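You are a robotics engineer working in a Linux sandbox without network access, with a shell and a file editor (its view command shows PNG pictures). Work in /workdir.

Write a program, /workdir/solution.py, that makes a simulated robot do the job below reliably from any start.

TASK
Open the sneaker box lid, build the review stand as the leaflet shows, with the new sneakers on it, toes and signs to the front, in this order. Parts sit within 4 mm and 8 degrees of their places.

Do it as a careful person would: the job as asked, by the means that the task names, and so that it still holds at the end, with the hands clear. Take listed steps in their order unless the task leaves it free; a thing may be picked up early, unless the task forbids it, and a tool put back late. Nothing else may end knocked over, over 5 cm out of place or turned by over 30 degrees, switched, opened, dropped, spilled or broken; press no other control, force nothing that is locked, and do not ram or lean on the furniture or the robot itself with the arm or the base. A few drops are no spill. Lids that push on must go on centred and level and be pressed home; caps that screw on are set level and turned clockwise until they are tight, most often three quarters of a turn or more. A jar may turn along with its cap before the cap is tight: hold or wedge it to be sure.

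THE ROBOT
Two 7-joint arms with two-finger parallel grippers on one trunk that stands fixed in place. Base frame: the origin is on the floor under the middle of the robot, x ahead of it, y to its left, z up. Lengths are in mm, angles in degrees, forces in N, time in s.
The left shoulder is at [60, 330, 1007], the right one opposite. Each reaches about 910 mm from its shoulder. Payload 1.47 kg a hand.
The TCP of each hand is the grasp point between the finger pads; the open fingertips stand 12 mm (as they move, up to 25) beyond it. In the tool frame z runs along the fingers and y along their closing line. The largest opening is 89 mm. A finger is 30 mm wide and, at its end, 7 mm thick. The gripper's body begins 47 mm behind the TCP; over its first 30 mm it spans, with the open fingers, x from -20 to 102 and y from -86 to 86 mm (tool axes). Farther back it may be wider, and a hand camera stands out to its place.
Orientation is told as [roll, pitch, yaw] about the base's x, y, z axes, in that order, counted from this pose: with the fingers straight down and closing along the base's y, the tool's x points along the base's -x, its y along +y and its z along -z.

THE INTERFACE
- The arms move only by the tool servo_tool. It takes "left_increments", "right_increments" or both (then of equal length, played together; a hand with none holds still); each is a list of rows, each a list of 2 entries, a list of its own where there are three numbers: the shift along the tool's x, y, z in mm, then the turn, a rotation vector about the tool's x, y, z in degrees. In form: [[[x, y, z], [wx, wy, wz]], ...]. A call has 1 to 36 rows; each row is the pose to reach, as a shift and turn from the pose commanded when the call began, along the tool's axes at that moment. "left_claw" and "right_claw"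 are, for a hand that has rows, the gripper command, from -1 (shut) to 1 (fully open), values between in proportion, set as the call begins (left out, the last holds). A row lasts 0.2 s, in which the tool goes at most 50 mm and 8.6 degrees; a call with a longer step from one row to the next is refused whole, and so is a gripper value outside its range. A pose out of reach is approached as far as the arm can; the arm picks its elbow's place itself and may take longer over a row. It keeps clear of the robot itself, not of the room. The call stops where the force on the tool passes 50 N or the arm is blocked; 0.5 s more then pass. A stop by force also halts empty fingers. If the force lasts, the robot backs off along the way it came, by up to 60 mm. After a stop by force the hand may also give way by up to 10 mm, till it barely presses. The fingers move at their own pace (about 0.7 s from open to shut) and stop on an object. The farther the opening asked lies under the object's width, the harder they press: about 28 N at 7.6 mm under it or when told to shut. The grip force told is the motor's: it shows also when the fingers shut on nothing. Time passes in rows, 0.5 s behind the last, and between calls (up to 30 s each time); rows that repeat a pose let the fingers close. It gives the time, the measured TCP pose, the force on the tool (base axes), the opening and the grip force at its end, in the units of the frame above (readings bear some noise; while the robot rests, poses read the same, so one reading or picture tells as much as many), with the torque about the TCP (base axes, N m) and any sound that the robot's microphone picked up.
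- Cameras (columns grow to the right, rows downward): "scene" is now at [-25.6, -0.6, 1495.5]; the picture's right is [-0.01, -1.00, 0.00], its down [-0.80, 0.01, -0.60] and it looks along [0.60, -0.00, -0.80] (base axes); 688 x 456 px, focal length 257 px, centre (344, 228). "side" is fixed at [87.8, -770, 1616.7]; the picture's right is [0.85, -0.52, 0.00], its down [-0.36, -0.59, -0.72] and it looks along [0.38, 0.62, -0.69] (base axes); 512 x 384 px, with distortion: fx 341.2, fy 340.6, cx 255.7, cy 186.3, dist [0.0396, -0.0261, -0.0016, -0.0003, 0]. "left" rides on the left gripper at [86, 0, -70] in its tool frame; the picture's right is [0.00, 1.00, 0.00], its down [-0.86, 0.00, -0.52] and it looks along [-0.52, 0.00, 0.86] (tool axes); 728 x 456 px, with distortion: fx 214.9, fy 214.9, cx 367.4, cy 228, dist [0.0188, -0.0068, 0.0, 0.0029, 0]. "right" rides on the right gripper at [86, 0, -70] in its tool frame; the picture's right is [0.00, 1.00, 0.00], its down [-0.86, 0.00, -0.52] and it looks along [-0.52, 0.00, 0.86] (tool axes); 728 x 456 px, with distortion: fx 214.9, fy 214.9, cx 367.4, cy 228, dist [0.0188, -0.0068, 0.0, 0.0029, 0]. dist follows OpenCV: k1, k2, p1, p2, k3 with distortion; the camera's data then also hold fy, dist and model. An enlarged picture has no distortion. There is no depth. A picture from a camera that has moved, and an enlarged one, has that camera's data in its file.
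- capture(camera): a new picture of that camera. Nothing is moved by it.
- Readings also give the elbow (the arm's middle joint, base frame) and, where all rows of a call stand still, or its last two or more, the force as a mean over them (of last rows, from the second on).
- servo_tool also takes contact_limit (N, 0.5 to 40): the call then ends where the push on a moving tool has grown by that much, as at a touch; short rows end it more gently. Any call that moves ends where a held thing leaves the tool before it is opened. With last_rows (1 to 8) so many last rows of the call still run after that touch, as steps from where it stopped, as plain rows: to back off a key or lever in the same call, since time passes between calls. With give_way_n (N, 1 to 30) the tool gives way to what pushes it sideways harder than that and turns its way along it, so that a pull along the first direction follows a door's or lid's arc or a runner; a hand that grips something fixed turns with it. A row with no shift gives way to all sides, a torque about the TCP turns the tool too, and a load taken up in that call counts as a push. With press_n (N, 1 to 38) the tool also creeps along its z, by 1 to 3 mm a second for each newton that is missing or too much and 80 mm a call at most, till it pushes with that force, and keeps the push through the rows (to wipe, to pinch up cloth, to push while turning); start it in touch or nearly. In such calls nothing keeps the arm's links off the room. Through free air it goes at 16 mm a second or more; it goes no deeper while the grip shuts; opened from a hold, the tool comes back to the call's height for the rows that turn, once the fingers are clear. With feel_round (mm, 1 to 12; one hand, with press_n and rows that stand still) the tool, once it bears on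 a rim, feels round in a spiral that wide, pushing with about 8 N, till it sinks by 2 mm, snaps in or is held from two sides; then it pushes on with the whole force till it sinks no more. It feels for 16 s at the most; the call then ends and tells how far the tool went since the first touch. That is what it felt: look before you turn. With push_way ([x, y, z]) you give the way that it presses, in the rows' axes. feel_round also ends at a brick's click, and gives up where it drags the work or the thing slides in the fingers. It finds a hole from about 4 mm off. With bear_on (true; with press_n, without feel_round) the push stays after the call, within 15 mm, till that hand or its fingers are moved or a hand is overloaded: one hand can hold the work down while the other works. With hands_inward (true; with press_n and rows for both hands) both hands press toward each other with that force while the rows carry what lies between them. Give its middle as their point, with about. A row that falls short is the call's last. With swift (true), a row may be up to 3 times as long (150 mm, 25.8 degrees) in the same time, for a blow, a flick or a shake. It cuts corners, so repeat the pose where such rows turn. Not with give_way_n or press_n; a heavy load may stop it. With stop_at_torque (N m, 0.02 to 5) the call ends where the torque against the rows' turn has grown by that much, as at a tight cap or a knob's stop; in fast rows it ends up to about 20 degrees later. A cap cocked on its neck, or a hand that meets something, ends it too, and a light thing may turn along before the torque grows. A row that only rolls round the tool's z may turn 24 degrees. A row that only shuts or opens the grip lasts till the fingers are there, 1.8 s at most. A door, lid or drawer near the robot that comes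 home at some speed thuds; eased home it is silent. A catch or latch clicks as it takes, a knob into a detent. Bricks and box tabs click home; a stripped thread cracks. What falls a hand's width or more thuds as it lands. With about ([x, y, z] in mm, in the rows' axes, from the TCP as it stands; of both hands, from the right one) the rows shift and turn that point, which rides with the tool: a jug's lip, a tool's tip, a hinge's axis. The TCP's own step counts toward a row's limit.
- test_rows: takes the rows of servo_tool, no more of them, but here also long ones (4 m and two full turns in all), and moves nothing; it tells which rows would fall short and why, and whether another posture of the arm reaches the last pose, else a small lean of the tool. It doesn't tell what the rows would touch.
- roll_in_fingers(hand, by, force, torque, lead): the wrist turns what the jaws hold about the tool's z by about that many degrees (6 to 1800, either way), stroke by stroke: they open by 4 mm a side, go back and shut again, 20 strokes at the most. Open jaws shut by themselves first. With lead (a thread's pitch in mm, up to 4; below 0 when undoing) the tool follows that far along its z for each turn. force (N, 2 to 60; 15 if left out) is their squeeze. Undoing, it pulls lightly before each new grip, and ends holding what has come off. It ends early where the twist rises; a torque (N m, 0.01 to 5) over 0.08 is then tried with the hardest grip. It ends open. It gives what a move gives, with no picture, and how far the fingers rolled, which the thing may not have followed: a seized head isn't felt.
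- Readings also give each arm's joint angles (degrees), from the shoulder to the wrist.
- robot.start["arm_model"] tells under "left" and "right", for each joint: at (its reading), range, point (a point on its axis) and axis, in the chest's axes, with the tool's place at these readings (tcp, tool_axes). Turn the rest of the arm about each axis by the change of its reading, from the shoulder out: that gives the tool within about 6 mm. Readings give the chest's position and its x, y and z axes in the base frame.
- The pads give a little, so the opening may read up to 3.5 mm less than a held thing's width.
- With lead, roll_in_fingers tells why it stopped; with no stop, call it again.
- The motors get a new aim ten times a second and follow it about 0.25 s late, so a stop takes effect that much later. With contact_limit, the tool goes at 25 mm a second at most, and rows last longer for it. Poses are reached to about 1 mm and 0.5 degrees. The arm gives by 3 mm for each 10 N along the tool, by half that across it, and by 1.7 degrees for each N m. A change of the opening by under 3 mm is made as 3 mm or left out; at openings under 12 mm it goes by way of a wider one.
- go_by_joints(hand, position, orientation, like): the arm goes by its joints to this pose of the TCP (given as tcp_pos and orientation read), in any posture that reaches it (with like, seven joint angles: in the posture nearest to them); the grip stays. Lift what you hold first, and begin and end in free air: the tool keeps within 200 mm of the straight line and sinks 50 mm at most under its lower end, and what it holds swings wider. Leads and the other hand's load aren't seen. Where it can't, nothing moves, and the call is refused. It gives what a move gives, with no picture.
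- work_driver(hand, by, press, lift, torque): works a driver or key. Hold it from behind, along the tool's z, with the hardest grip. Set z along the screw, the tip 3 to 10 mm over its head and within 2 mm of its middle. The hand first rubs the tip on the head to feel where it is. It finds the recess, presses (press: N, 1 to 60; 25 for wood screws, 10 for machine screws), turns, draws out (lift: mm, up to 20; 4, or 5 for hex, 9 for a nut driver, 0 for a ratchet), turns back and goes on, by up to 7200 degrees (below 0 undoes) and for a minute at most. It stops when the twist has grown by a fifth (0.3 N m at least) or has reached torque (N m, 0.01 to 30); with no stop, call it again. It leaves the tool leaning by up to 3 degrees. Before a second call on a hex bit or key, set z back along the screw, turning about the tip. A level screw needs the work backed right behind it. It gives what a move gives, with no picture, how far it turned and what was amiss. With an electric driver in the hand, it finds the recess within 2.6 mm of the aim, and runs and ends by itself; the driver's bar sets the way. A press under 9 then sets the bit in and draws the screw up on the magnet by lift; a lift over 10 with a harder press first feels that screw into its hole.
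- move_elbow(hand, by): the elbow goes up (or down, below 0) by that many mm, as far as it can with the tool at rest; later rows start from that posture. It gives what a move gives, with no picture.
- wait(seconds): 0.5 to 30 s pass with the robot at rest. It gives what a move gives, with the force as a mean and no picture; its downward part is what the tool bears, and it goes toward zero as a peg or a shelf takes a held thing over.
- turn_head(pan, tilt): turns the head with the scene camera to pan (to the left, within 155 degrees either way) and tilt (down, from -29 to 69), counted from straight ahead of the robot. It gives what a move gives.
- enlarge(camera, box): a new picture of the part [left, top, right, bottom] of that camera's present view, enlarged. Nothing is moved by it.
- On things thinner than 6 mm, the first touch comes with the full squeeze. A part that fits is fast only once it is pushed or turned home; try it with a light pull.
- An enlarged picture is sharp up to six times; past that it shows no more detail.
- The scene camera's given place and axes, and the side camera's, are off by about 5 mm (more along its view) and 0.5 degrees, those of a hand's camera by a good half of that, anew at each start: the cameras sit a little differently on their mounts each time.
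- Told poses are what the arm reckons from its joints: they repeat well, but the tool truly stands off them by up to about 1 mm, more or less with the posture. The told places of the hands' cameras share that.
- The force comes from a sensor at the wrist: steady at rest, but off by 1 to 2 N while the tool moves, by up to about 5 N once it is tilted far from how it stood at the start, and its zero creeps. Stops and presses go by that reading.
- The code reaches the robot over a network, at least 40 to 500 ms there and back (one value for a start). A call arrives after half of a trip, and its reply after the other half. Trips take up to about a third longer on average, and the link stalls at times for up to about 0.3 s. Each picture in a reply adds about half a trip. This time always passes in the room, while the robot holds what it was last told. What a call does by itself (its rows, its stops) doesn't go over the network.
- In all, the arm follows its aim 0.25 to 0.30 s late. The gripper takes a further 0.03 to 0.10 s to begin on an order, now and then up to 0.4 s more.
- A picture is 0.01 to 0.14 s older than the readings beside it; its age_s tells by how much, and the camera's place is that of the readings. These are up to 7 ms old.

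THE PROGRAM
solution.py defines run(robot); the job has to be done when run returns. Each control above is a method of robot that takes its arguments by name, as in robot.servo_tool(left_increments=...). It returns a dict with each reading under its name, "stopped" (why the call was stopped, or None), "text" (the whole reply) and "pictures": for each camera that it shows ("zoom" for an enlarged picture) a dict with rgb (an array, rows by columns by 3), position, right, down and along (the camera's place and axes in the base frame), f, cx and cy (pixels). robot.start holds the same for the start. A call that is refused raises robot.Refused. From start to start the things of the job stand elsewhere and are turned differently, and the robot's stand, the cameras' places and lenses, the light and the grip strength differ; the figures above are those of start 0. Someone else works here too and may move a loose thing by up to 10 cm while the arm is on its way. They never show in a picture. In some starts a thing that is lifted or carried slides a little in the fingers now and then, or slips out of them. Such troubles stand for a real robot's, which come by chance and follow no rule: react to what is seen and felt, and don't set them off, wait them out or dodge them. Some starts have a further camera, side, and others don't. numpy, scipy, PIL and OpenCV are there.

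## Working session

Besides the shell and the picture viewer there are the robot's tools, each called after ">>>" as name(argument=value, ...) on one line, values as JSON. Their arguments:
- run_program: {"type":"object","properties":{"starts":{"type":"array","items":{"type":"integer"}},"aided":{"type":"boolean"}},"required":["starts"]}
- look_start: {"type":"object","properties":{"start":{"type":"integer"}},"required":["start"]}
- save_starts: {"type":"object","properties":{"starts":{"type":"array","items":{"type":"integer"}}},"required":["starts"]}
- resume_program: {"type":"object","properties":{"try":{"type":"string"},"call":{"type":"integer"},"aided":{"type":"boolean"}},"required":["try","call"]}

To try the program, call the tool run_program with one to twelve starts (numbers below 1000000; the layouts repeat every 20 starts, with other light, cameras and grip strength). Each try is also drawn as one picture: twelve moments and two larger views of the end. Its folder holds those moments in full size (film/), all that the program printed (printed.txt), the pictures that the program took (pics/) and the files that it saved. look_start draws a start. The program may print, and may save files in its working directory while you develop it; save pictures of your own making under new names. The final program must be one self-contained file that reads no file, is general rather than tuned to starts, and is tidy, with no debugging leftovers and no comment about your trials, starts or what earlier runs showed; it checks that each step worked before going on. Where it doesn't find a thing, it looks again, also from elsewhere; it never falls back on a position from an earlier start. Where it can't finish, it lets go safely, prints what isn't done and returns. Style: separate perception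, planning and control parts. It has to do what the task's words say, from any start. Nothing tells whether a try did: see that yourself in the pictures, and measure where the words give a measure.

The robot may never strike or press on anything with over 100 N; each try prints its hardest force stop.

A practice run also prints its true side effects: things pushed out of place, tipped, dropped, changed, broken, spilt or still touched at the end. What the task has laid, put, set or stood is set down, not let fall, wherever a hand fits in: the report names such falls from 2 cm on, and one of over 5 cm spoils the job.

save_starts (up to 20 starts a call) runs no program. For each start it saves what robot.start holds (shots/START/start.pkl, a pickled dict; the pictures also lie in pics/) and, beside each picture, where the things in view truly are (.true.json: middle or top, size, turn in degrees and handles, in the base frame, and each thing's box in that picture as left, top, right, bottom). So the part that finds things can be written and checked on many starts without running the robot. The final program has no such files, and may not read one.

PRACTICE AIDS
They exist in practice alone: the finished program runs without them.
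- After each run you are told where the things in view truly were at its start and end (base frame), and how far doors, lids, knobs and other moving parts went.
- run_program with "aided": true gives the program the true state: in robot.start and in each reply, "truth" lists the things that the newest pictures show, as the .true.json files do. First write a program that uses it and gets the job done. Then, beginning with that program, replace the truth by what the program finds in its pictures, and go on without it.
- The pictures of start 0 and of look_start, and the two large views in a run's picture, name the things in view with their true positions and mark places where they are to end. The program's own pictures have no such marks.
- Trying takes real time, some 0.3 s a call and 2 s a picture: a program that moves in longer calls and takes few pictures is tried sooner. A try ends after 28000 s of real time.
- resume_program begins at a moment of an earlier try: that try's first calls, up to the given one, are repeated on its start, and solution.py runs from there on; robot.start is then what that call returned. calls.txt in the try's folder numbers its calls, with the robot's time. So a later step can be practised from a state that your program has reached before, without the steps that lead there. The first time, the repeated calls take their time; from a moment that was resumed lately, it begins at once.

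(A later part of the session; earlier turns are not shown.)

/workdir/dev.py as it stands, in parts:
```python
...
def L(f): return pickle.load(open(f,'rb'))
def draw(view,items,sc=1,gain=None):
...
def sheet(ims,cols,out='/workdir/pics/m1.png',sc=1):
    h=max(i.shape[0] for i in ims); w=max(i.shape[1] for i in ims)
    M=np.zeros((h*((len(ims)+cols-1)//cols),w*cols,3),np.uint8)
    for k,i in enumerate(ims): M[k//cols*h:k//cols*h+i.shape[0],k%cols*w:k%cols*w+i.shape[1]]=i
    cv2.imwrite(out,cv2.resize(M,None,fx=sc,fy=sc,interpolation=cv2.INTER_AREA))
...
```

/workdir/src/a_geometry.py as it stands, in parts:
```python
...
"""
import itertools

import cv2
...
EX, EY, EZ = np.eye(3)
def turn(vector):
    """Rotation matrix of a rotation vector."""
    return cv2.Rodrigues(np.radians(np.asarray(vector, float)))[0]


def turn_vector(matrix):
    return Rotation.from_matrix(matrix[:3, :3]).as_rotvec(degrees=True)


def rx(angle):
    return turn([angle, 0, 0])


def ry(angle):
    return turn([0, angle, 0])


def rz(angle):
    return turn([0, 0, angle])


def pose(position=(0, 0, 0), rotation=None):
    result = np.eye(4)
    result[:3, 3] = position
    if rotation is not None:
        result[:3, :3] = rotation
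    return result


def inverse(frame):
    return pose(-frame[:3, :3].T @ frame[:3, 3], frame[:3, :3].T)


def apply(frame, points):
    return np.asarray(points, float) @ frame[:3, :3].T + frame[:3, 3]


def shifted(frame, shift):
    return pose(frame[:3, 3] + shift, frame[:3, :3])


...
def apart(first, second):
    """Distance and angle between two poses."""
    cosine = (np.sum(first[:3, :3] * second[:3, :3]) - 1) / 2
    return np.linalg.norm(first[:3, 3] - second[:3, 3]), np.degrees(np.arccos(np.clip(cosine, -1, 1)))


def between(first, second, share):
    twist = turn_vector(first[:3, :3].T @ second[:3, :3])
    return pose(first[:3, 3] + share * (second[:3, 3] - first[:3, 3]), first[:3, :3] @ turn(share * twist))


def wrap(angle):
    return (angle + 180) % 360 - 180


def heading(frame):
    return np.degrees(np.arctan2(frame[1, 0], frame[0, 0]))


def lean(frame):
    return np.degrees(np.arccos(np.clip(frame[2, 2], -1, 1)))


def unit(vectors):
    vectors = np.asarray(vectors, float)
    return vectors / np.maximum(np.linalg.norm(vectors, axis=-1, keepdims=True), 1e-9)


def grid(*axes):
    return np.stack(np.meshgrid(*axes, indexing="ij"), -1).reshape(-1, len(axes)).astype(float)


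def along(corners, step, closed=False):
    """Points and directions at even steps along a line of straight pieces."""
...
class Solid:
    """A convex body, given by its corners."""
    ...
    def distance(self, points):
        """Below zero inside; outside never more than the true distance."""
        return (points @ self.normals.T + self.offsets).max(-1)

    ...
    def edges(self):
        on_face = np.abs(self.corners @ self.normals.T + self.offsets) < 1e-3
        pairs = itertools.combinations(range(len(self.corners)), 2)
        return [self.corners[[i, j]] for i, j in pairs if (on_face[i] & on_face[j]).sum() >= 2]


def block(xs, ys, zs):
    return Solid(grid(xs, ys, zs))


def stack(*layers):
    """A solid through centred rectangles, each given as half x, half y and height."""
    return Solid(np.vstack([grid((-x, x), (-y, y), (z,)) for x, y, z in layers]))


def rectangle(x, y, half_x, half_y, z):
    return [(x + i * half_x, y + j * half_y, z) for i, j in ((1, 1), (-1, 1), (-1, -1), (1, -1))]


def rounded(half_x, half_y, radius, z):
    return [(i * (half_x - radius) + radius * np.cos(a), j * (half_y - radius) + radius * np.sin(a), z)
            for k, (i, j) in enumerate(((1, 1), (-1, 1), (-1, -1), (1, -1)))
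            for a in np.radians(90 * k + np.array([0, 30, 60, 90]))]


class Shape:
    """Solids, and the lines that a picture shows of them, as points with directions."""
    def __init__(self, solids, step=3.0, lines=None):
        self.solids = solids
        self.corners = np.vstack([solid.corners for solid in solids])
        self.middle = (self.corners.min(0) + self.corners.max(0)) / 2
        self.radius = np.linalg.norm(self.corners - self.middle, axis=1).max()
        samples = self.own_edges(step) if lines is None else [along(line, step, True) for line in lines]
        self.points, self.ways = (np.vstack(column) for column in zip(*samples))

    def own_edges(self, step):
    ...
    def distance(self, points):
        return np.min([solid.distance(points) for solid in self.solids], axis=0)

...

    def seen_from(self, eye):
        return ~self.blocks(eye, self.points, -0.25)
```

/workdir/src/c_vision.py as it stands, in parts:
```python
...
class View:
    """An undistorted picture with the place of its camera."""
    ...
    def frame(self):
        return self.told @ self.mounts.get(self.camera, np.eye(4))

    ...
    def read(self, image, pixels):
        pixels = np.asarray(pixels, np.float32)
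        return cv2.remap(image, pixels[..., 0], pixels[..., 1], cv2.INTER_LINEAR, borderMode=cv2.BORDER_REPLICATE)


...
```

View /workdir/pics/m1.png

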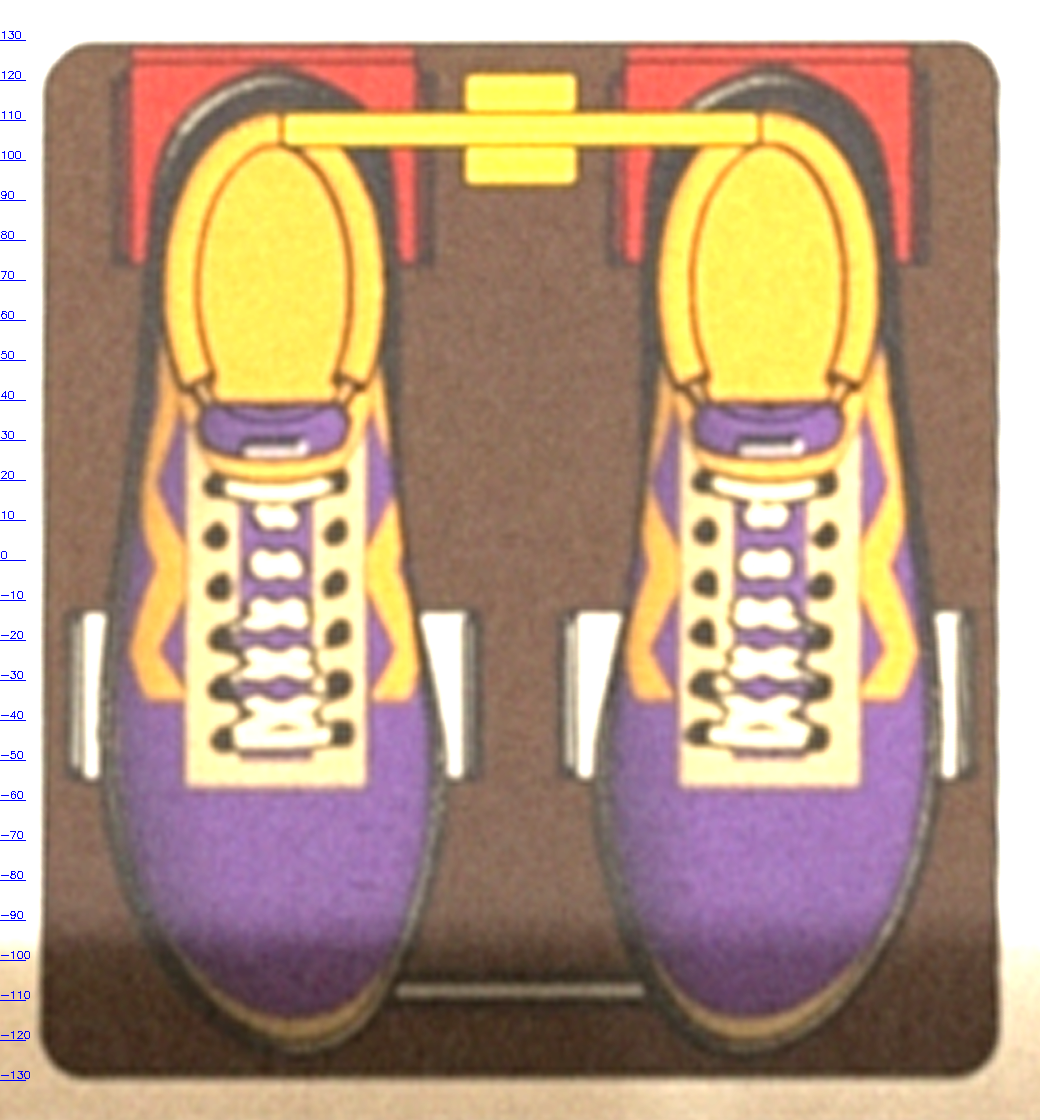

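```bash
cd /workdir
cat > src/b_models.py <<'E'


# ======================================================================================
# Models: the hand, the fixtures and the parts
# ======================================================================================

FULL_GAP = 88.8


def fingertip(gap):
    """How far beyond the TCP the fingertips stand at this opening."""
    return np.sqrt(55 ** 2 - (gap / 2 - 9) ** 2) - 30.04


@functools.cache
def hand_shape(gap):
    """The gripper with its camera and wrist, in the tool's frame."""
    inner, tip = gap / 2, fingertip(gap)
    swing = np.radians(40.15) - np.arcsin((inner - 9) / 55)
    knuckle = (35 + 51 * np.cos(swing) - 20 * np.sin(swing), -91 + 51 * np.sin(swing) + 20 * np.cos(swing))
    finger = [(inner, tip), (inner + 7, tip), (inner + 13, tip - 16), (inner + 16, tip - 47), (inner, tip - 42)]
    links = [(inner + 4, tip - 45), (inner + 16, tip - 40), (inner + 33, tip - 57), knuckle, (40, -98), (14, -78)]
    solids = [Solid([(x, side * y, z) for y, z in outline for x in (-half, half)])
              for side in (1, -1) for outline, half in ((finger, 15.5), (links, 9))]
    solids += [stack((21, 28, -45), (26, 50, -80), (36, 50, -134), (40, 40, -160)),
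               block((-54, -30), (-16, 16), (-117, -77)),
               block((73, 108), (-13, 13), (-97, -60)),
               Solid(grid((30, 44), (-7, 7), (-128, -116)).tolist() + grid((80, 95), (-7, 7), (-95, -85)).tolist()),
               Solid(rounded(45, 45, 44, -150) + rounded(45, 45, 44, -290))]
    return Shape(solids, lines=[])


@functools.cache
def hand_points(gap):
    return hand_shape(gap).surface(7)
E
python3 - <<'E'
import re
s=open('/workdir/src/a_geometry.py').read()
s=s.replace("import itertools\n","import functools\nimport itertools\n")
s=s.replace("""        self.middle = (self.corners.min(0) + self.corners.max(0)) / 2
""","""        self.low, self.high = self.corners.min(0), self.corners.max(0)
        self.middle = (self.low + self.high) / 2
""")
s=s.replace("""        self.points, self.ways = (np.vstack(column) for column in zip(*samples))
""","""        self.points, self.ways = (np.vstack([np.zeros((0, 3))] + [sample[k] for sample in samples]) for k in (0, 1))
""")
s=s.replace("""    def seen_from(self, eye):""","""    def surface(self, step):
        \"\"\"Points on the solids' corners, edges and faces, about a step apart.\"\"\"
        points = [self.corners]
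        for solid in self.solids:
            points += [along(ends, step)[0] for ends in solid.edges()]
            lattice = grid(*(np.arange(low, high + step, step) for low, high in
                             zip(solid.corners.min(0), solid.corners.max(0))))
            depths = lattice @ solid.normals.T + solid.offsets
            lattice -= depths.max(1, keepdims=True) * solid.normals[depths.argmax(1)]
            points.append(lattice[(np.abs(depths.max(1)) <= step / 2) & (solid.distance(lattice) < 0.01)])
        return np.vstack(points)

    def seen_from(self, eye):""")
open('/workdir/src/a_geometry.py','w').write(s)
E
cat > t4.py <<'E'
from dev import *
ims=[]
for n,g in(('hand0_1',88),('hand90_1',88),('hand90_0',44),('hand90_-1',0)):
    p=L(f'runs/007_start2/{n}.pkl'); v=View(p,'x',{}); e=p['extra']
    F=e if isinstance(e,np.ndarray) else e[0]
    S=hand_shape(g); S2=Shape(S.solids,2)
    ims.append(draw(v,[(S2,F)],1,1.8))
print(len(hand_points(44)))
sheet(ims,2)
E
python3 t4.py
```

```text
3980
```

View /workdir/pics/m1.png

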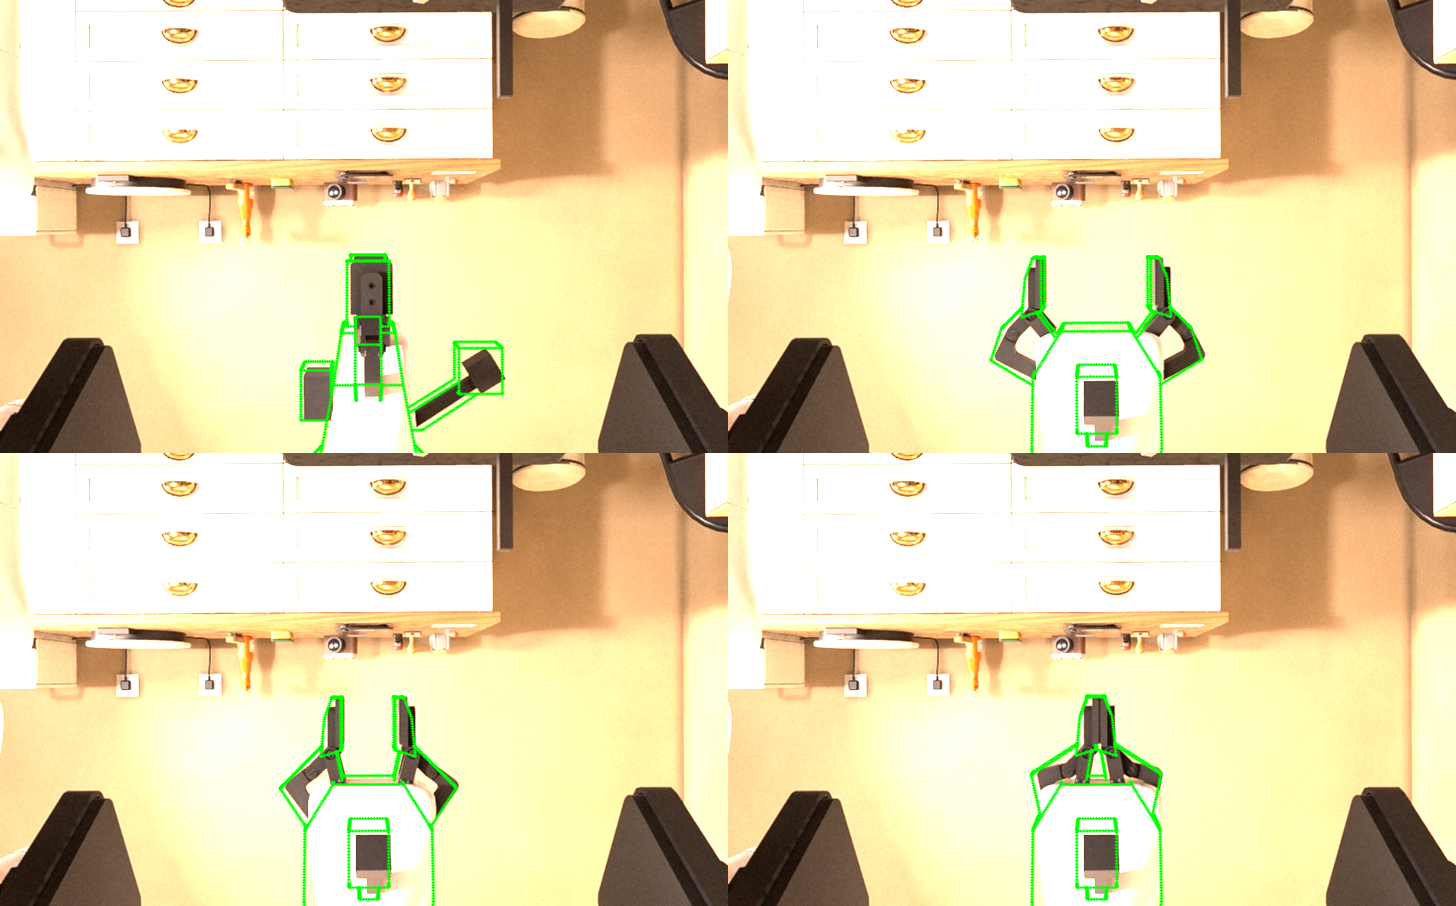

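```bash
cd /workdir && cat > src/b_models.py <<'E'


# ======================================================================================
# Models: the hand, the fixtures and the parts
# ======================================================================================

FULL_GAP = 88.8


def fingertip(gap):
    """How far beyond the TCP the fingertips stand at this opening."""
    return np.sqrt(55 ** 2 - (gap / 2 - 9) ** 2) - 30.04


@functools.cache
def hand_shape(gap):
    """The gripper with its camera and wrist, in the tool's frame; the fingers come first."""
    inner, tip = gap / 2, fingertip(gap)
    swing = np.radians(40.15) - np.arcsin((inner - 9) / 55)
    knuckle = (35 + 51 * np.cos(swing) - 20 * np.sin(swing), -91 + 51 * np.sin(swing) + 20 * np.cos(swing))
    finger = [(inner, tip), (inner + 7, tip), (inner + 13, tip - 9), (inner + 15, tip - 47), (inner, tip - 42)]
    links = [(inner + 2, tip - 45), (inner + 15, tip - 42), (inner + 32, tip - 58), knuckle, (40, -98), (10, -78)]
    solids = [Solid([(x, side * y, z) for y, z in outline for x in (-half, half)])
              for outline, half in ((finger, 15.5), (links, 9)) for side in (1, -1)]
    bracket = np.vstack([grid((30, 44), (-7, 7), (-128, -116)), grid((80, 95), (-7, 7), (-95, -85))])
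    solids += [stack((21, 35, -45), (22, 49, -55), (36, 50, -134), (40, 40, -160)),
               block((-54, -30), (-16, 16), (-117, -77)), block((73, 108), (-13, 13), (-97, -60)),
               Solid(bracket), Solid(rounded(45, 45, 44, -150) + rounded(45, 45, 44, -290))]
    return Shape(solids, lines=[])


@functools.cache
def hand_points(gap):
    solids = hand_shape(gap).solids
    return np.vstack([solid.surface(step) for solid, step in zip(solids, [7, 7] + [12] * 6 + [18])])


class Grip:
    """A way to hold a part: a point between the pads, the closing line, the width there, how far
    behind the fingertips the point may lie, and how much this grip is disliked."""

    def __init__(self, point, axis, width, depths, dislike=0.0):
        self.point, self.axis = np.array(point, float), np.array(axis, float)
        self.width, self.depths, self.dislike = width, depths, dislike


class Kind:
    """A sort of thing: its shape and colour, the poses that look the same, the ways it can lie and be held."""

    def __init__(self, name, shape, colour=None, twins=(), rests=(), grips=()):
        self.name, self.shape, self.colour, self.grips = name, shape, colour, grips
        self.twins = [np.eye(4)] + list(twins)
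        self.rests = [self.lying(rotation) for rotation in [np.eye(3)] + list(rests)]

    def lying(self, rotation):
        corners = self.shape.corners @ rotation.T
        middle = rotation @ self.shape.middle if rotation[2, 2] < 0.99 else np.zeros(3)
        return pose((-middle[0], -middle[1], -corners[:, 2].min()), rotation)

    @functools.cached_property
    def skin(self):
        return np.vstack([solid.surface(8) for solid in self.shape.solids])


class Thing:
    def __init__(self, kind, frame):
        self.kind, self.frame = kind, frame

    @property
    def middle(self):
        return apply(self.frame, self.kind.shape.middle)


def bar(name, length, colour, heights):
    ends = stack((6.5, 6.5, 0), (8, 8, 1.5), (8, 8, length - 1.5), (6.5, 6.5, length))
    quarters = [pose(rotation=rz(angle)) for angle in (0, 90, 180, 270)]
    twins = quarters[1:] + [quarter @ pose((0, 0, length), rx(180)) for quarter in quarters]
    grips = [Grip((0, 0, z), axis, 16, (7, 13, 20), dislike) for axis in (EX, EY)
             for height, dislike in heights for z in {height, length - height}]
    return Kind(name, Shape([ends], 2.5 if length < 100 else 4), colour, twins, [ry(90)], grips)


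def lips(front, back, outer):
    """The two raised sides of a rest."""
    return [Solid([(x, side * y, z) for xs, ys, z in (((front, back), (outer - 4, outer), 25),
                                                       ((front + 3, back - 3), (outer - 1.6, outer), 33))
                   for x in xs for y in ys]) for side in (1, -1)]


SOCKET = block((-14, 14), (-14, 14), (0, 18))
HALF_TURN = pose(rotation=rz(180))

SHORT_POST = bar("short post", 50, "metal", [(42, 0), (36, 0)])
LONG_POST = bar("long post", 90, "metal", [(76, 0), (62, 0)])
MAST = bar("mast", 190, "black", [(170, 3), (150, 0), (120, 0)])
PLATE = Kind("score plate", Shape([stack((1.3, 33.8, 0), (2.5, 35, 1.2), (2.5, 35, 42.8), (1.3, 33.8, 44))]),
             "white", rests=[ry(90), ry(-90)],
             grips=[Grip((0, 0, 36), EX, 5, (8,)), Grip((0, 0, 38), EY, 70, (4, 8), 10)])
TOE_REST = Kind("toe rest", Shape([SOCKET, block((-21, 21), (-52, 52), (18, 25))] + lips(-21, 21, 52)),
                "white", [HALF_TURN], [rx(180)], [Grip((0, 0, 21.5), EX, 42, (7, 12))])
HEEL_REST = Kind("heel rest", Shape([SOCKET, block((-24, 23.5), (-40, 40), (18, 25)),
                                     block((23, 28), (-36, 36), (18, 25)), block((27, 30.5), (-36, 36), (21.6, 39))]
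                                    + lips(-24, 23.5, 40)),
                 "red", rests=[ry(187)],
                 grips=[Grip((0, 0, 25), EY, 80, (8, 14)), Grip((3.25, 0, 23), EX, 54.5, (8, 13), 5)])
SIGN = Kind("title sign", Shape([block((-14, 14), (-14, 14), (0, 17)), block((-4, 4), (-60, 60), (17, 67))]),
            "yellow", rests=[ry(101.3), ry(-101.3)], grips=[Grip((0, 0, 52), EX, 8, (10, 18))])

BASE_TOP = 24
HOLES = {"short": [(98, 62), (-33, 62)], "long": [(98, -62), (-33, -62)], "mast": [(108, 0)]}
SLOT = (-106, 0)
BASE = Kind("base", Shape([Solid(rounded(130, 120, 12, 0) + rounded(130, 120, 12, BASE_TOP))], 4,
                          [rounded(130, 120, 12, BASE_TOP), rectangle(*SLOT, 4, 36.7, BASE_TOP)]
                          + [rectangle(x, y, 9.6, 9.6, BASE_TOP) for holes in HOLES.values() for x, y in holes]),
            "walnut")
RACK = Kind("rack", Shape([block((-18, 18), (-125, 125), (0, 18))], 4,
                          [rounded(18, 125, 4, 18), rounded(18, 125, 4, 0)]
                          + [rectangle(0, y, 9.4, 9.4, 18) for y in range(-100, 101, 50)]), "pine")
HOLDER = Kind("plate holder", Shape([block((-12, 12), (-42, 42), (0, 12))]), "pine")
MAT = Kind("mat", Shape([block((-150, 150), (-450, 450), (-6, 0))], 8, [rectangle(0, 0, 150, 450, 0)]), "metal")
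TABLE = Kind("table", Shape([block((-180, 500), (-630, 640), (-40, 0))], lines=[]))
LEAFLET = Kind("leaflet", Shape([stack((99, 210, 0), (1, 210, 280))], 8), "white")
BOX = Kind("box", Shape([block((-141.5, 141.5), (-110.5, 110.5), (84, 120)), block((-140, 140), (-105, 107), (0, 85))], 6),
           "purple")
E
python3 - <<'E'
s=open('/workdir/src/a_geometry.py').read()
a=s.index("    def surface(self, step):"); b=s.index("    def seen_from(self, eye):")
s=s[:a]+s[b:]
s=s.replace("""        return [self.corners[[i, j]] for i, j in pairs if (on_face[i] & on_face[j]).sum() >= 2]
""","""        return [self.corners[[i, j]] for i, j in pairs if (on_face[i] & on_face[j]).sum() >= 2]

    def surface(self, step):
        \"\"\"Points on the corners, edges and faces, about a step apart.\"\"\"
        lattice = grid(*(np.arange(low, high + step, step) for low, high in
                         zip(self.corners.min(0), self.corners.max(0))))
        depths = lattice @ self.normals.T + self.offsets
        lattice -= depths.max(1, keepdims=True) * self.normals[depths.argmax(1)]
        on_faces = lattice[(np.abs(depths.max(1)) <= step / 2) & (self.distance(lattice) < 0.01)]
        return np.vstack([self.corners, on_faces] + [along(ends, step)[0] for ends in self.edges()])
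""")
open('/workdir/src/a_geometry.py','w').write(s)
E
cat > src/f_planning.py <<'E'


# ======================================================================================
# Planning: reach, clearance, grasps and routes
# ======================================================================================

DOWN = np.diag([1.0, -1.0, -1.0])


def hand_axes(yaw, tilt=0.0):
    """The camera's side points toward yaw, and the fingers lean that way by tilt."""
    return rz(yaw) @ ry(-tilt) @ DOWN


def tilt_of(tool):
    return 180 - lean(tool)


def raised(frame, height):
    return shifted(frame, height * EZ)


class Arm:
    """The kinematics of one arm, for many poses at once."""

    def __init__(self, model, chest):
        self.zero, self.limits = np.array(model["at"]), np.array(model["range"])
        self.points = apply(chest, model["point"])
        self.axes = unit(np.array(model["axis"]) @ chest[:3, :3].T)
        self.tool = chest @ pose(model["tcp"], np.transpose(model["tool_axes"]))
        self.shoulder = self.points[0]

    def chain(self, joints):
        """The joints' points and axes and the tool's pose."""
        angles = np.radians(joints - self.zero)[:, :, None, None]
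        frames = np.tile(np.eye(4), (len(joints), 1, 1))
        points, axes = [], []
        for k, (point, axis) in enumerate(zip(self.points, self.axes)):
            points.append(frames[:, :3, :3] @ point + frames[:, :3, 3])
            axes.append(frames[:, :3, :3] @ axis)
            cross = np.cross(np.eye(3), axis)
            rotation = np.eye(3) + np.sin(angles[:, k]) * cross + (1 - np.cos(angles[:, k])) * (cross @ cross)
            frames[:, :3, 3] += (frames[:, :3, :3] @ (point - rotation @ point)[..., None])[..., 0]
            frames[:, :3, :3] = frames[:, :3, :3] @ rotation
        return np.stack(points, 1), np.stack(axes, 1), frames @ self.tool

    def bearing(self, position):
        offset = position - self.shoulder
        return np.degrees(np.arctan2(offset[..., 1], offset[..., 0]))

    def solve(self, tools):
        """Joint angles with the elbow up, and the strain of each posture (infinite where out of reach)."""
        tools = np.asarray(tools)
        joints = np.tile([0.0, 15, 0, 90, 0, 60, 0], (len(tools), 1))
        joints[:, 0] = self.bearing(tools[:, :3, 3] - 247 * tools[:, :3, 2]) * self.axes[0, 2]
        _, axes, reached = self.chain(joints)
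        rest = reached[:, :3, :3].transpose(0, 2, 1) @ tools[:, :3, :3]
        roll = np.arctan2(rest[:, 1, 0] - rest[:, 0, 1], rest[:, 0, 0] + rest[:, 1, 1])
        joints[:, 6] = np.degrees(roll) * np.sum(axes[:, 6] * reached[:, :3, 2], axis=1)
        for _ in range(24):
            points, axes, reached = self.chain(joints)
            twist = Rotation.from_matrix(tools[:, :3, :3] @ reached[:, :3, :3].transpose(0, 2, 1)).as_rotvec()
            error = np.c_[(tools[:, :3, 3] - reached[:, :3, 3]) / 300, twist]
            slopes = np.concatenate([np.cross(axes, reached[:, None, :3, 3] - points) / 300, axes], 2)
            wish = -np.radians(joints) * [0, 0, 0.5, 0, 0.08, 0, 0]
            error_left = error - (wish[:, None] @ slopes)[:, 0]
            matrix = slopes.transpose(0, 2, 1) @ slopes + 0.001 * np.eye(6)
            step = wish + (slopes @ np.linalg.solve(matrix, error_left[..., None]))[..., 0]
            joints += np.degrees(step / np.maximum(np.abs(step).max(1, keepdims=True) / 0.35, 1))
            joints[:, 3] = np.maximum(joints[:, 3], 30)
        joints[:, 6] = wrap(joints[:, 6])
        room = np.minimum(joints - self.limits[:, 0], self.limits[:, 1] - joints).min(1)
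        strain = (np.maximum(65 - joints[:, 3], 0) * 0.8 + np.maximum(45 - room, 0) * 0.6
                  + np.maximum(25 - joints[:, 5], 0) * 0.4)
        fine = (np.abs(error).max(1) < 0.006) & (room > 14) & (joints[:, 3] > 38)
        return joints, np.where(fine, strain, np.inf)


def clearance(points, things, enough=25.0):
    """The least distance between the points and the things, up to what is enough."""
    low, high = points.min(0), points.max(0)
    for thing in things:
        shape = thing.kind.shape
        corners = apply(thing.frame, shape.corners)
        if np.any(corners.min(0) > high + enough) or np.any(corners.max(0) < low - enough):
            continue
        local = apply(inverse(thing.frame), points)
        margin = max(enough, 0)
        local = local[((local > shape.low - margin) & (local < shape.high + margin)).all(1)]
        if len(local):
            enough = min(enough, shape.distance(local).min())
    return enough


def swept(points, frames):
    return np.vstack([apply(frame, points) for frame in frames])


class Grasp:
    """The tool's pose in a part's frame, with the part's width and the opening to come and go with."""

    def __init__(self, tool, width, dislike):
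        self.tool, self.width, self.dislike = tool, width, dislike
        self.opening = min(round(width) + 18, 88)


@functools.cache
def grasps_of(kind):
    grasps = []
    for grip in kind.grips:
        for angle, side, depth in itertools.product(range(0, 360, 15), (1, -1), grip.depths):
            approach = turn(angle * grip.axis) @ -EZ
            axes = np.c_[np.cross(side * grip.axis, approach), side * grip.axis, approach]
            tool = pose(grip.point - (fingertip(grip.width) - depth) * approach, axes)
            grasp = Grasp(tool, grip.width, grip.dislike + 0.6 * (max(grip.depths) - depth))
            if kind.shape.distance(apply(tool, hand_points(grasp.opening))).min() > 3:
                grasps.append(grasp)
    return grasps


class Planner:
    """Chooses grasps and routes among the things that the world holds."""

    STEEPEST = 76

    def __init__(self, arms, world):
        self.arms, self.world = arms, world

    def others(self, *skipped):
        return [thing for thing in self.world.things if not any(thing is one for one in skipped)]

    def reach_costs(self, side, tools, rise):
        """The cost of working at each pose and a little above it."""
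        tools = np.array(tools)
        tilts = np.degrees(np.arccos(np.clip(-tools[:, 2, 2], -1, 1)))
        wrists = tools[:, :3, 3] - 247 * tools[:, :3, 2] - self.arms[side].shoulder
        chosen = np.flatnonzero((tilts < self.STEEPEST) & (np.linalg.norm(wrists, axis=1) < 725))
        costs = np.full(len(tools), np.inf)
        if len(chosen):
            above = tools[chosen] + pose(rise * EZ) - np.eye(4)
            joints, strain = self.arms[side].solve(np.vstack([tools[chosen], above]))
            costs[chosen] = strain.reshape(2, -1).max(0) + 0.25 * tilts[chosen]
        return costs

    def crowding(self, grasp, tool, things):
        """The cost of the hand's nearness to things as it comes down, shuts and opens."""
        points = np.vstack([swept(hand_points(grasp.opening), [raised(tool, z) for z in (0, 20, 45)]),
                            apply(tool, hand_points(round(grasp.width)))])
        room = clearance(points, things, 10)
        return np.inf if room < 2.5 else 0.4 * (10 - room) ** 2

    def transfer(self, thing, places, sides=("right", "left"), banned=()):
        """The best way to take a thing to one of the places in one grasp: cost, side, grasp and place."""
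        grasps = [grasp for grasp in grasps_of(thing.kind) if grasp not in banned]
        things, options = self.others(thing), []
        for side in sides:
            picks = self.reach_costs(side, [thing.frame @ grasp.tool for grasp in grasps], 60)
            pairs = [(picks[k] + grasp.dislike, side, grasp, place) for k, grasp in enumerate(grasps)
                     if picks[k] < np.inf for place in places]
            if pairs:
                puts = self.reach_costs(side, [place @ grasp.tool for _, _, grasp, place in pairs], 45)
                options += [(pair[0] + put, *pair[1:]) for pair, put in zip(pairs, puts) if put < np.inf]
        best, known = (np.inf, None, None, None), {}
        for cost, side, grasp, place in sorted(options, key=lambda option: option[0]):
            if cost >= best[0]:
                break
            if grasp not in known:
                known[grasp] = self.crowding(grasp, thing.frame @ grasp.tool, things)
            if cost + known[grasp] < best[0]:
                cost += known[grasp] + self.crowding(grasp, place @ grasp.tool, things)
                if cost < best[0]:
                    best = (cost, side, grasp, place)
        return best

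    def leg(self, side, start, goal, step):
        """Poses on a straight line; the hand rolls the way that its last joint can follow."""
        ends = []
        for frame in (start, goal):
            axes = frame[:3, :3] @ DOWN
            yaw = np.degrees(np.arctan2(axes[1, 0] - axes[0, 1], axes[0, 0] + axes[1, 1]))
            bearing = self.arms[side].bearing(frame[:3, 3] - 247 * frame[:3, 2])
            ends.append(np.r_[frame[:3, 3], bearing + wrap(yaw - bearing), turn_vector(rz(-yaw) @ axes)])
        change = ends[1] - ends[0]
        if apart(start, goal)[1] < 20:
            change[3] = wrap(change[3])
        count = int(max(np.linalg.norm(change[:3]) / step, np.linalg.norm(change[3:]) / 7.5)) + 1
        values = ends[0] + np.outer(np.arange(1, count + 1) / count, change)
        return [pose(value[:3], rz(value[3]) @ turn(value[4:]) @ DOWN) for value in values]

    def route(self, side, start, goal, points, things, step=40.0):
        """Poses from start to goal that keep the points, given in the tool's frame, clear of the things."""
        tight = min(clearance(apply(frame, points), things, 14) for frame in (start, goal)) - 2
        middle = (start[:3, 3] + goal[:3, 3]) / 2
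        inward = unit((self.arms[side].shoulder - middle) * [1, 1, 0])
        for rise, pull in sorted(itertools.product(range(-150, 301, 30), (0, 90, 180)),
                                 key=lambda pair: abs(pair[0]) + 1.5 * pair[1]):
            level = max(start[2, 3], goal[2, 3]) + rise
            first, last = (raised(frame, max(level - frame[2, 3], 0)) for frame in (start, goal))
            across = self.leg(side, first, last, step)
            bulge = pull * np.sin(np.pi * np.arange(1, len(across) + 1) / len(across))
            across = [shifted(frame, amount * inward) for frame, amount in zip(across, bulge)]
            path = evenly([start, first] + across + [goal], step)
            joints, strain = self.arms[side].solve(path)
            if np.isinf(strain[2:-1]).any() or np.abs(np.diff(joints[:, 6])).max(initial=0) > 90:
                continue
            if (clearance(swept(points, path), things, 14) > tight
                    and clearance(swept(points, evenly([first] + across, 20)[:-1] or [last]), things, 14) > 11):
                return path
        return None


def evenly(corners, step, angle=8.0):
    """Poses after the first corner, through the others, at most a step and an angle apart."""
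    path = []
    for start, end in zip(corners, corners[1:]):
        distance, twist = apart(start, end)
        if distance > 0.01 or twist > 0.01:
            count = int(np.ceil(max(distance / step, twist / angle)))
            path += [between(start, end, k / count) for k in range(1, count + 1)]
    return path or [corners[-1]]
E
cat > src/g_control.py <<'E'


# ======================================================================================
# Control: the hands
# ======================================================================================

TOOL_AT_ZERO = np.diag([-1.0, 1.0, -1.0])


class Trouble(Exception):
    """A step did not go as it should."""


class Link:
    """The robot, with its newest readings."""

    def __init__(self, robot):
        self.robot, self.readings = robot, dict(robot.start)

    def call(self, name, **arguments):
        reply = getattr(self.robot, name)(**arguments)
        self.readings.update({key: value for key, value in reply.items() if key != "pictures"})
        return reply


class Hand:
    """One arm with its gripper."""

    def __init__(self, link, side):
        self.link, self.side = link, side

    def reading(self, name):
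        return np.array(self.link.readings[f"{self.side}_{name}"], float)

    @property
    def frame(self):
        axes = Rotation.from_euler("xyz", self.reading("orientation"), degrees=True).as_matrix()
        return pose(self.reading("tcp_pos"), axes @ TOOL_AT_ZERO)

    @property
    def gap(self):
        return float(np.clip(self.reading("finger_gap"), 0, FULL_GAP))

    def rows(self, path):
        back = inverse(self.frame)
        return {f"{self.side}_increments": [[(back @ frame)[:3, 3].tolist(), turn_vector(back @ frame).tolist()]
                                            for frame in path]}

    def play(self, path, gap=None, **options):
        """Runs through the poses; tells why the arm stopped, if it did."""
        if gap is not None:
            options[f"{self.side}_claw"] = float(np.clip(2 * gap / FULL_GAP - 1, -1, 1))
        while path:
            path = evenly([self.frame, path[0]], 49, 8.4) + path[1:]
            stopped = self.link.call("servo_tool", **self.rows(path[:36]), **options)["stopped"]
            if stopped:
                return stopped
            path = path[36:]
        return None

    def slide(self, goal, step=30.0, **options):
        return self.play(evenly([self.frame, goal], step) + [goal], **options)

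    def can_follow(self, path):
        sparse = path[:-1][::len(path) // 35 + 1] + path[-1:]
        return not self.link.call("test_rows", **self.rows(sparse)).get(f"{self.side} hand would fall short")

    def set_posture(self, frame, joints):
        orientation = Rotation.from_matrix(frame[:3, :3] @ TOOL_AT_ZERO).as_euler("xyz", degrees=True)
        self.link.call("go_by_joints", hand=self.side, position=frame[:3, 3].tolist(),
                       orientation=orientation.tolist(), like=joints.tolist())

    def set_gap(self, gap):
        self.play([self.frame], gap)
E
cat > exp/aid.py <<'E'


# ---------------- experiment helpers
import pickle,time
np.set_printoptions(precision=1,suppress=True,linewidth=170)
NAMES={'short stand post':SHORT_POST,'long stand post':LONG_POST,'sign mast':MAST,'score plate':PLATE,'toe rest':TOE_REST,'heel rest':HEEL_REST,'title sign':SIGN,'stand base':BASE}
def thing_of(t):
    k=NAMES[t['name']]; R=rz(t['yaw']+90)
    if t['tilt']>60: R=rz(t['yaw'])@ry(90)
    return Thing(k,pose(np.array(t['centre'])-R@k.shape.middle,R))
class TW:
    def __init__(s,truth):
        seen={(t['name'],tuple(t['centre'])):t for t in truth}
        s.things=[thing_of(t) for t in seen.values() if t['name'] in NAMES]
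        X,Y,_=[t for t in truth if t['name']=='sneaker box lid'][0]['centre']
        s.things+=[Thing(k,pose((X+x,Y+y,z))) for k,x,y,z in((BOX,0,11.5,716),(MAT,0,-321,716),(TABLE,0,-321,710),(RACK,118,-611,716),(HOLDER,52,-706,716),(LEAFLET,259,-241,710))]
    def of(s,k): return [t for t in s.things if t.kind is k]
def arms_of(st):
    chest=pose(st['chest position'],np.transpose(st['chest axes'])); return {h:Arm(st['arm_model'][h],chest) for h in('left','right')}
def save(name,p,extra=None):
    cv2.imwrite(name+'.png',p['rgb'][...,::-1]); q=dict(p); q['extra']=extra; pickle.dump(q,open(name+'.pkl','wb'))
def steps(B,sock=17):
    o=[(PLATE,B@pose((*SLOT,0)))]+[(SHORT_POST,B@pose((*h,0))) for h in HOLES['short']]+[(LONG_POST,B@pose((*h,0))) for h in HOLES['long']]
    o+=[(HEEL_REST,B@pose((98,y,z-sock))) for y,z in((62,50),(-62,90))]+[(TOE_REST,B@pose((-33,y,z-sock))) for y,z in((62,50),(-62,90))]
    return o+[(MAST,B@pose((108,0,0))),(SIGN,B@pose((108,0,190-sock)))]
E
cat > t5.py <<'E'
from dev import *
exec(open('exp/aid.py').read())
import sys
for s in map(int,sys.argv[1:]):
    st=L(f'shots/{s}/start.pkl'); A=arms_of(st)
    W=TW([t for f in glob.glob(f'shots/{s}/pics/*.true.json') for t in json.load(open(f))['things']]); P=Planner(A,W)
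    b=W.of(BASE)[0]
    if abs(heading(b.frame))>20: b.frame=pose(b.frame[:3,3])
    done=[]; o=[]; t0=time.time()
    for k,T in steps(b.frame):
        r=[(P.transfer(t,[T@w for w in k.twins]),t) for t in W.of(k) if t not in done]
        (c,side,g,pl),t=min(r,key=lambda x:x[0][0]); done.append(t)
        o.append('%s:%s'%(k.name[:4],'--' if side is None else '%s%d/%d'%(side[0].upper(),c,tilt_of(pl@g.tool))))
        t.frame=T
    print(s,b.frame[:2,3],*o,'%.0fs'%(time.time()-t0))
E
python3 - <<'E'
import sys; sys.path.insert(0,'/workdir')
from dev import *
exec(open('/workdir/exp/aid.py').read())
st=L('/workdir/shots/2/start.pkl'); A=arms_of(st)
print(A['right'].chain(np.array([[20.7,-23.7,-16.2,117.2,-6,85.6,6.3]]))[2][0],len(hand_points(44)))
print(A['right'].solve([pose((420,-330,1100),hand_axes(0)),pose((743,152,770),hand_axes(0,55)),pose((600,-100,770),hand_axes(150,0))]))
print(A['left'].solve([pose((420,330,1100),hand_axes(0))]),[len(grasps_of(k)) for k in NAMES.values()])
E
python3 t5.py $(seq 0 19)
```

```text
[[   1.    -0.     0.   420.2]
 [  -0.    -1.     0.  -329.2]
 [   0.    -0.    -1.  1099.6]
 [   0.     0.     0.     1. ]] 1621
(array([[  -0. ,  -22.5,   -0. ,  117.2,   -0. ,   85.3,   -0. ],
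       [  44.3,   76.8,  -11.2,   44.8,  -59.6,   29.7,   91.8],
       [  23.1,   36.8,   -0. ,   99.3,   -0. ,   43.9, -126.9]]), array([ 0. , 18.5,  0. ]))
(array([[ -0. , -22.5,   0. , 117.2,  -0. ,  85.3,  -0. ]]), array([0.])) [1152, 944, 1160, 144, 96, 192, 28, 0]
0 [504. -48.] scor:R47/14 shor:R18/14 shor:R19/0 long:R0/0 long:R0/0 heel:R2/0 heel:R7/0 toe :R7/0 toe :R8/0 mast:R0/0 titl:R0/0 5s
1 [645.  90.] scor:-- shor:L39/30 shor:-- long:R19/30 long:R7/14 heel:L13/14 heel:-- toe :L0/0 toe :R4/0 mast:R36/45 titl:-- 2s
2 [495. -60.] scor:R71/14 shor:R7/0 shor:R7/0 long:R0/0 long:R0/0 heel:R7/0 heel:R2/0 toe :R5/0 toe :L10/14 mast:R0/0 titl:R0/0 4s
3 [645. -10.] scor:R86/30 shor:R49/30 shor:-- long:R7/14 long:R7/14 heel:R33/30 heel:R25/14 toe :R0/0 toe :R0/0 mast:R17/30 titl:-- 3s
4 [495.  40.] scor:-- shor:R12/0 shor:R15/0 long:R0/0 long:R0/0 heel:R14/14 heel:R7/0 toe :L0/0 toe :R12/14 mast:R0/0 titl:R7/14 6s
5 [557. -93.] scor:R47/14 shor:R30/14 shor:-- long:R0/0 long:R0/0 heel:R0/0 heel:R0/0 toe :R1/0 toe :R2/0 mast:R7/14 titl:R5/0 3s
6 [545.  90.] scor:-- shor:R30/14 shor:-- long:R2/0 long:R0/0 heel:L11/14 heel:R4/0 toe :R0/0 toe :R9/0 mast:R11/14 titl:R20/30 4s
7 [645. -60.] scor:R48/14 shor:R42/14 shor:-- long:R7/14 long:R7/14 heel:R25/14 heel:R15/14 toe :R0/0 toe :R22/30 mast:R15/14 titl:R45/45 3s
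8 [545. -10.] scor:-- shor:R16/0 shor:R7/0 long:R0/0 long:R0/0 heel:R16/14 heel:R0/0 toe :L0/0 toe :R0/0 mast:R5/0 titl:R9/14 5s
9 [545. -10.] scor:-- shor:R16/0 shor:R18/14 long:R0/0 long:R0/0 heel:R15/14 heel:R0/0 toe :R2/0 toe :R7/0 mast:R5/0 titl:R9/14 4s
10 [608.   4.] scor:-- shor:R39/30 shor:R57/30 long:R7/14 long:R7/14 heel:L25/30 heel:R13/0 toe :R0/0 toe :R0/0 mast:R12/14 titl:R28/45 3s
11 [495.  90.] scor:-- shor:L7/0 shor:R14/0 long:R0/0 long:R0/0 heel:R11/14 heel:R6/0 toe :L0/0 toe :R0/0 mast:R7/14 titl:L7/14 6s
12 [645. -60.] scor:-- shor:R27/14 shor:R9/0 long:R7/14 long:R7/14 heel:R27/14 heel:R28/14 toe :R0/0 toe :R0/0 mast:R15/14 titl:R45/45 3s
13 [645.  40.] scor:-- shor:R52/30 shor:-- long:R13/14 long:R7/14 heel:L25/30 heel:-- toe :L7/0 toe :R0/0 mast:R21/30 titl:-- 3s
14 [ 645. -110.] scor:R67/14 shor:R30/14 shor:-- long:R7/14 long:R7/14 heel:R16/14 heel:-- toe :R0/0 toe :R0/0 mast:R11/14 titl:R41/45 2s
15 [570. -46.] scor:-- shor:R27/14 shor:-- long:R0/0 long:R0/0 heel:R11/0 heel:R7/0 toe :R0/0 toe :R1/0 mast:R7/14 titl:R12/14 3s
16 [491. -41.] scor:R55/14 shor:R7/0 shor:R21/0 long:R0/0 long:R0/0 heel:R5/0 heel:R1/0 toe :L0/0 toe :R15/0 mast:R0/0 titl:R0/0 5s
17 [521. -55.] scor:R52/14 shor:R7/0 shor:R29/14 long:R0/0 long:R0/0 heel:R1/0 heel:R5/0 toe :R0/0 toe :R8/0 mast:R0/0 titl:R0/0 4s
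18 [574.  44.] scor:-- shor:R26/14 shor:-- long:R3/0 long:R0/0 heel:L11/14 heel:R5/0 toe :L0/0 toe :R2/0 mast:R9/14 titl:R22/45 3s
19 [645.  40.] scor:-- shor:L41/30 shor:R36/14 long:R13/14 long:R7/14 heel:R34/30 heel:R36/14 toe :R10/14 toe :R0/0 mast:R22/30 titl:-- 2s
```

```bash
cd /workdir && python3 - <<'E'
s=open('src/b_models.py').read()
s=s.replace("""grips=[Grip((0, 0, 36), EX, 5, (8,)), Grip((0, 0, 38), EY, 70, (4, 8), 10)])""","""grips=[Grip((0, y, 38), EX, 5, (5, 9), abs(y) / 3) for y in (0, -14, 14, -24, 24)]
             + [Grip((0, 0, 38), EY, 70, (4, 8), 15)])""")
s=s.replace("""[(42, 0), (36, 0)])""","""[(45, 2), (41, 0), (36, 0)])""")
open('src/b_models.py','w').write(s)
E
cat > b2.sh <<'E'
cat src/a_*.py src/b_*.py src/c_*.py src/f_*.py src/g_*.py exp/aid.py exp/$1.py > solution.py
E
cat > exp/e6.py <<'E'
CAMP=np.array([86.,0,-70]); CAMD=np.array([-0.5181,0,0.8553])
def viewT(target,yaw,tilt,dist):
    R=hand_axes(yaw,tilt); return pose(np.array(target,float)-R@CAMD*dist-R@CAMP,R)
class X:
    def __init__(s,robot):
        s.link=Link(robot); s.A=arms_of(robot.start); s.H={h:Hand(s.link,h) for h in s.A}
        s.W=TW(robot.start['truth']); s.P=Planner(s.A,s.W)
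        s.home={h:pose((400,y,1120),hand_axes(0)) for h,y in(('left',400),('right',-400))}
    def ready(s):
        for h in s.H:
            s.H[h].set_posture(s.home[h],s.A[h].solve([s.home[h]])[0][0]); print(h,s.link.readings['clock'],s.link.readings[h+'_joint angles'])
    def go(s,h,T,gap,pts=None,skip=()):
        H=s.H[h]; p=hand_points(round(gap))
        if pts is not None: p=np.vstack([p,pts])
        path=s.P.route(h,H.frame,T,p,s.P.others(*skip))
        assert path is not None,'no route'
        ok=H.can_follow(path)
        if not ok: print('CANNOT FOLLOW',s.link.readings['text'][:600])
        st=H.play(path+[T],gap if pts is None else None)
        print('  go',h,len(path),'top',int(max(f[2,3] for f in path)),st,np.array(apart(H.frame,T)),np.array(s.link.readings[h+'_joint angles']).round(),s.A[h].solve([T])[0][0].round())
    def zoom(s,h,name,w=150):
        r=s.link.call('enlarge',camera=h,box=[int(367-w*1.6),228-w,int(367+w*1.6),228+w]); save(name,r['pictures']['zoom'],(s.H[h].frame,s.H[h].gap,r.get('truth'))); return r.get('truth') or []
    def put(s,n,t,T,detail=True,sock=False):
        k=t.kind; c,h,g,pl=s.P.transfer(t,[T@w for w in k.twins]); H=s.H[h]; G=t.frame@g.tool
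        print(n,k.name,h,round(c),'tilt',round(tilt_of(G)),'w',g.width,'t',s.link.readings['clock'])
        s.go(h,raised(G,60),g.opening); s.zoom(h,f'{n}_pre')
        H.slide(raised(G,12),20); st=H.slide(G,4); f0=H.reading('wrist_force'); H.set_gap(0); print('  grip',st,H.gap,H.reading('grip_force'),H.reading('wrist_force')-f0)
        H.slide(raised(G,30),5); print('  lifted',H.gap,H.reading('wrist_force')-f0); s.zoom(h,f'{n}_held')
        E=pl@g.tool; s.go(h,raised(E,36),g.width,apply(inverse(g.tool),k.skin),[t]); H.slide(raised(E,28),4); s.zoom(h,f'{n}_over'); f0=H.reading('wrist_force')
        for z in (20,14,8,3,0,-3,-6,-9):
            st=H.slide(raised(E,z),1.5,contact_limit=25); f=H.reading('wrist_force')-f0; print('   z',z,H.frame[:3,3]-E[:3,3],f,st or '',s.link.readings.get('sound') or '')
            if st or abs(f[2])>14: break
        H.slide(raised(H.frame,1)); H.set_gap(g.opening); H.slide(raised(E,50),10)
        tr=s.zoom(h,f'{n}_done'); t.frame=pl
        print('  true',[(q['centre'],q['yaw'],q['tilt']) for q in tr if NAMES.get(q['name']) in(k,BASE) and np.linalg.norm(q['centre']-t.middle)<150],t.middle)
def run(robot):
    x=X(robot); x.ready(); done=[]
    for n,(k,T) in enumerate(steps(x.W.of(BASE)[0].frame)):
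        t=min([t for t in x.W.of(k) if t not in done],key=lambda t:x.P.transfer(t,[T@w for w in k.twins])[0]); done.append(t)
        x.put(n,t,T)
E
sh b2.sh e6; python3 t5.py 1 2 3 4 8 13
```

```text
1 [645.  90.] scor:R12/0 shor:L30/30 shor:-- long:R19/30 long:R7/14 heel:L13/14 heel:-- toe :L0/0 toe :R4/0 mast:R36/45 titl:-- 3s
2 [495. -60.] scor:R12/0 shor:R7/0 shor:R7/0 long:R0/0 long:R0/0 heel:R7/0 heel:R2/0 toe :R5/0 toe :L10/14 mast:R0/0 titl:R0/0 5s
3 [645. -10.] scor:R12/0 shor:R38/30 shor:-- long:R7/14 long:R7/14 heel:R33/30 heel:R25/14 toe :R0/0 toe :R0/0 mast:R17/30 titl:-- 4s
4 [495.  40.] scor:R12/0 shor:R12/0 shor:R15/0 long:R0/0 long:R0/0 heel:R14/14 heel:R7/0 toe :L0/0 toe :R12/14 mast:R0/0 titl:R7/14 7s
8 [545. -10.] scor:R12/0 shor:R15/0 shor:R7/0 long:R0/0 long:R0/0 heel:R16/14 heel:R0/0 toe :L0/0 toe :R0/0 mast:R5/0 titl:R9/14 5s
13 [645.  40.] scor:R12/0 shor:R44/30 shor:-- long:R13/14 long:R7/14 heel:L25/30 heel:-- toe :L7/0 toe :R0/0 mast:R21/30 titl:-- 3s
```

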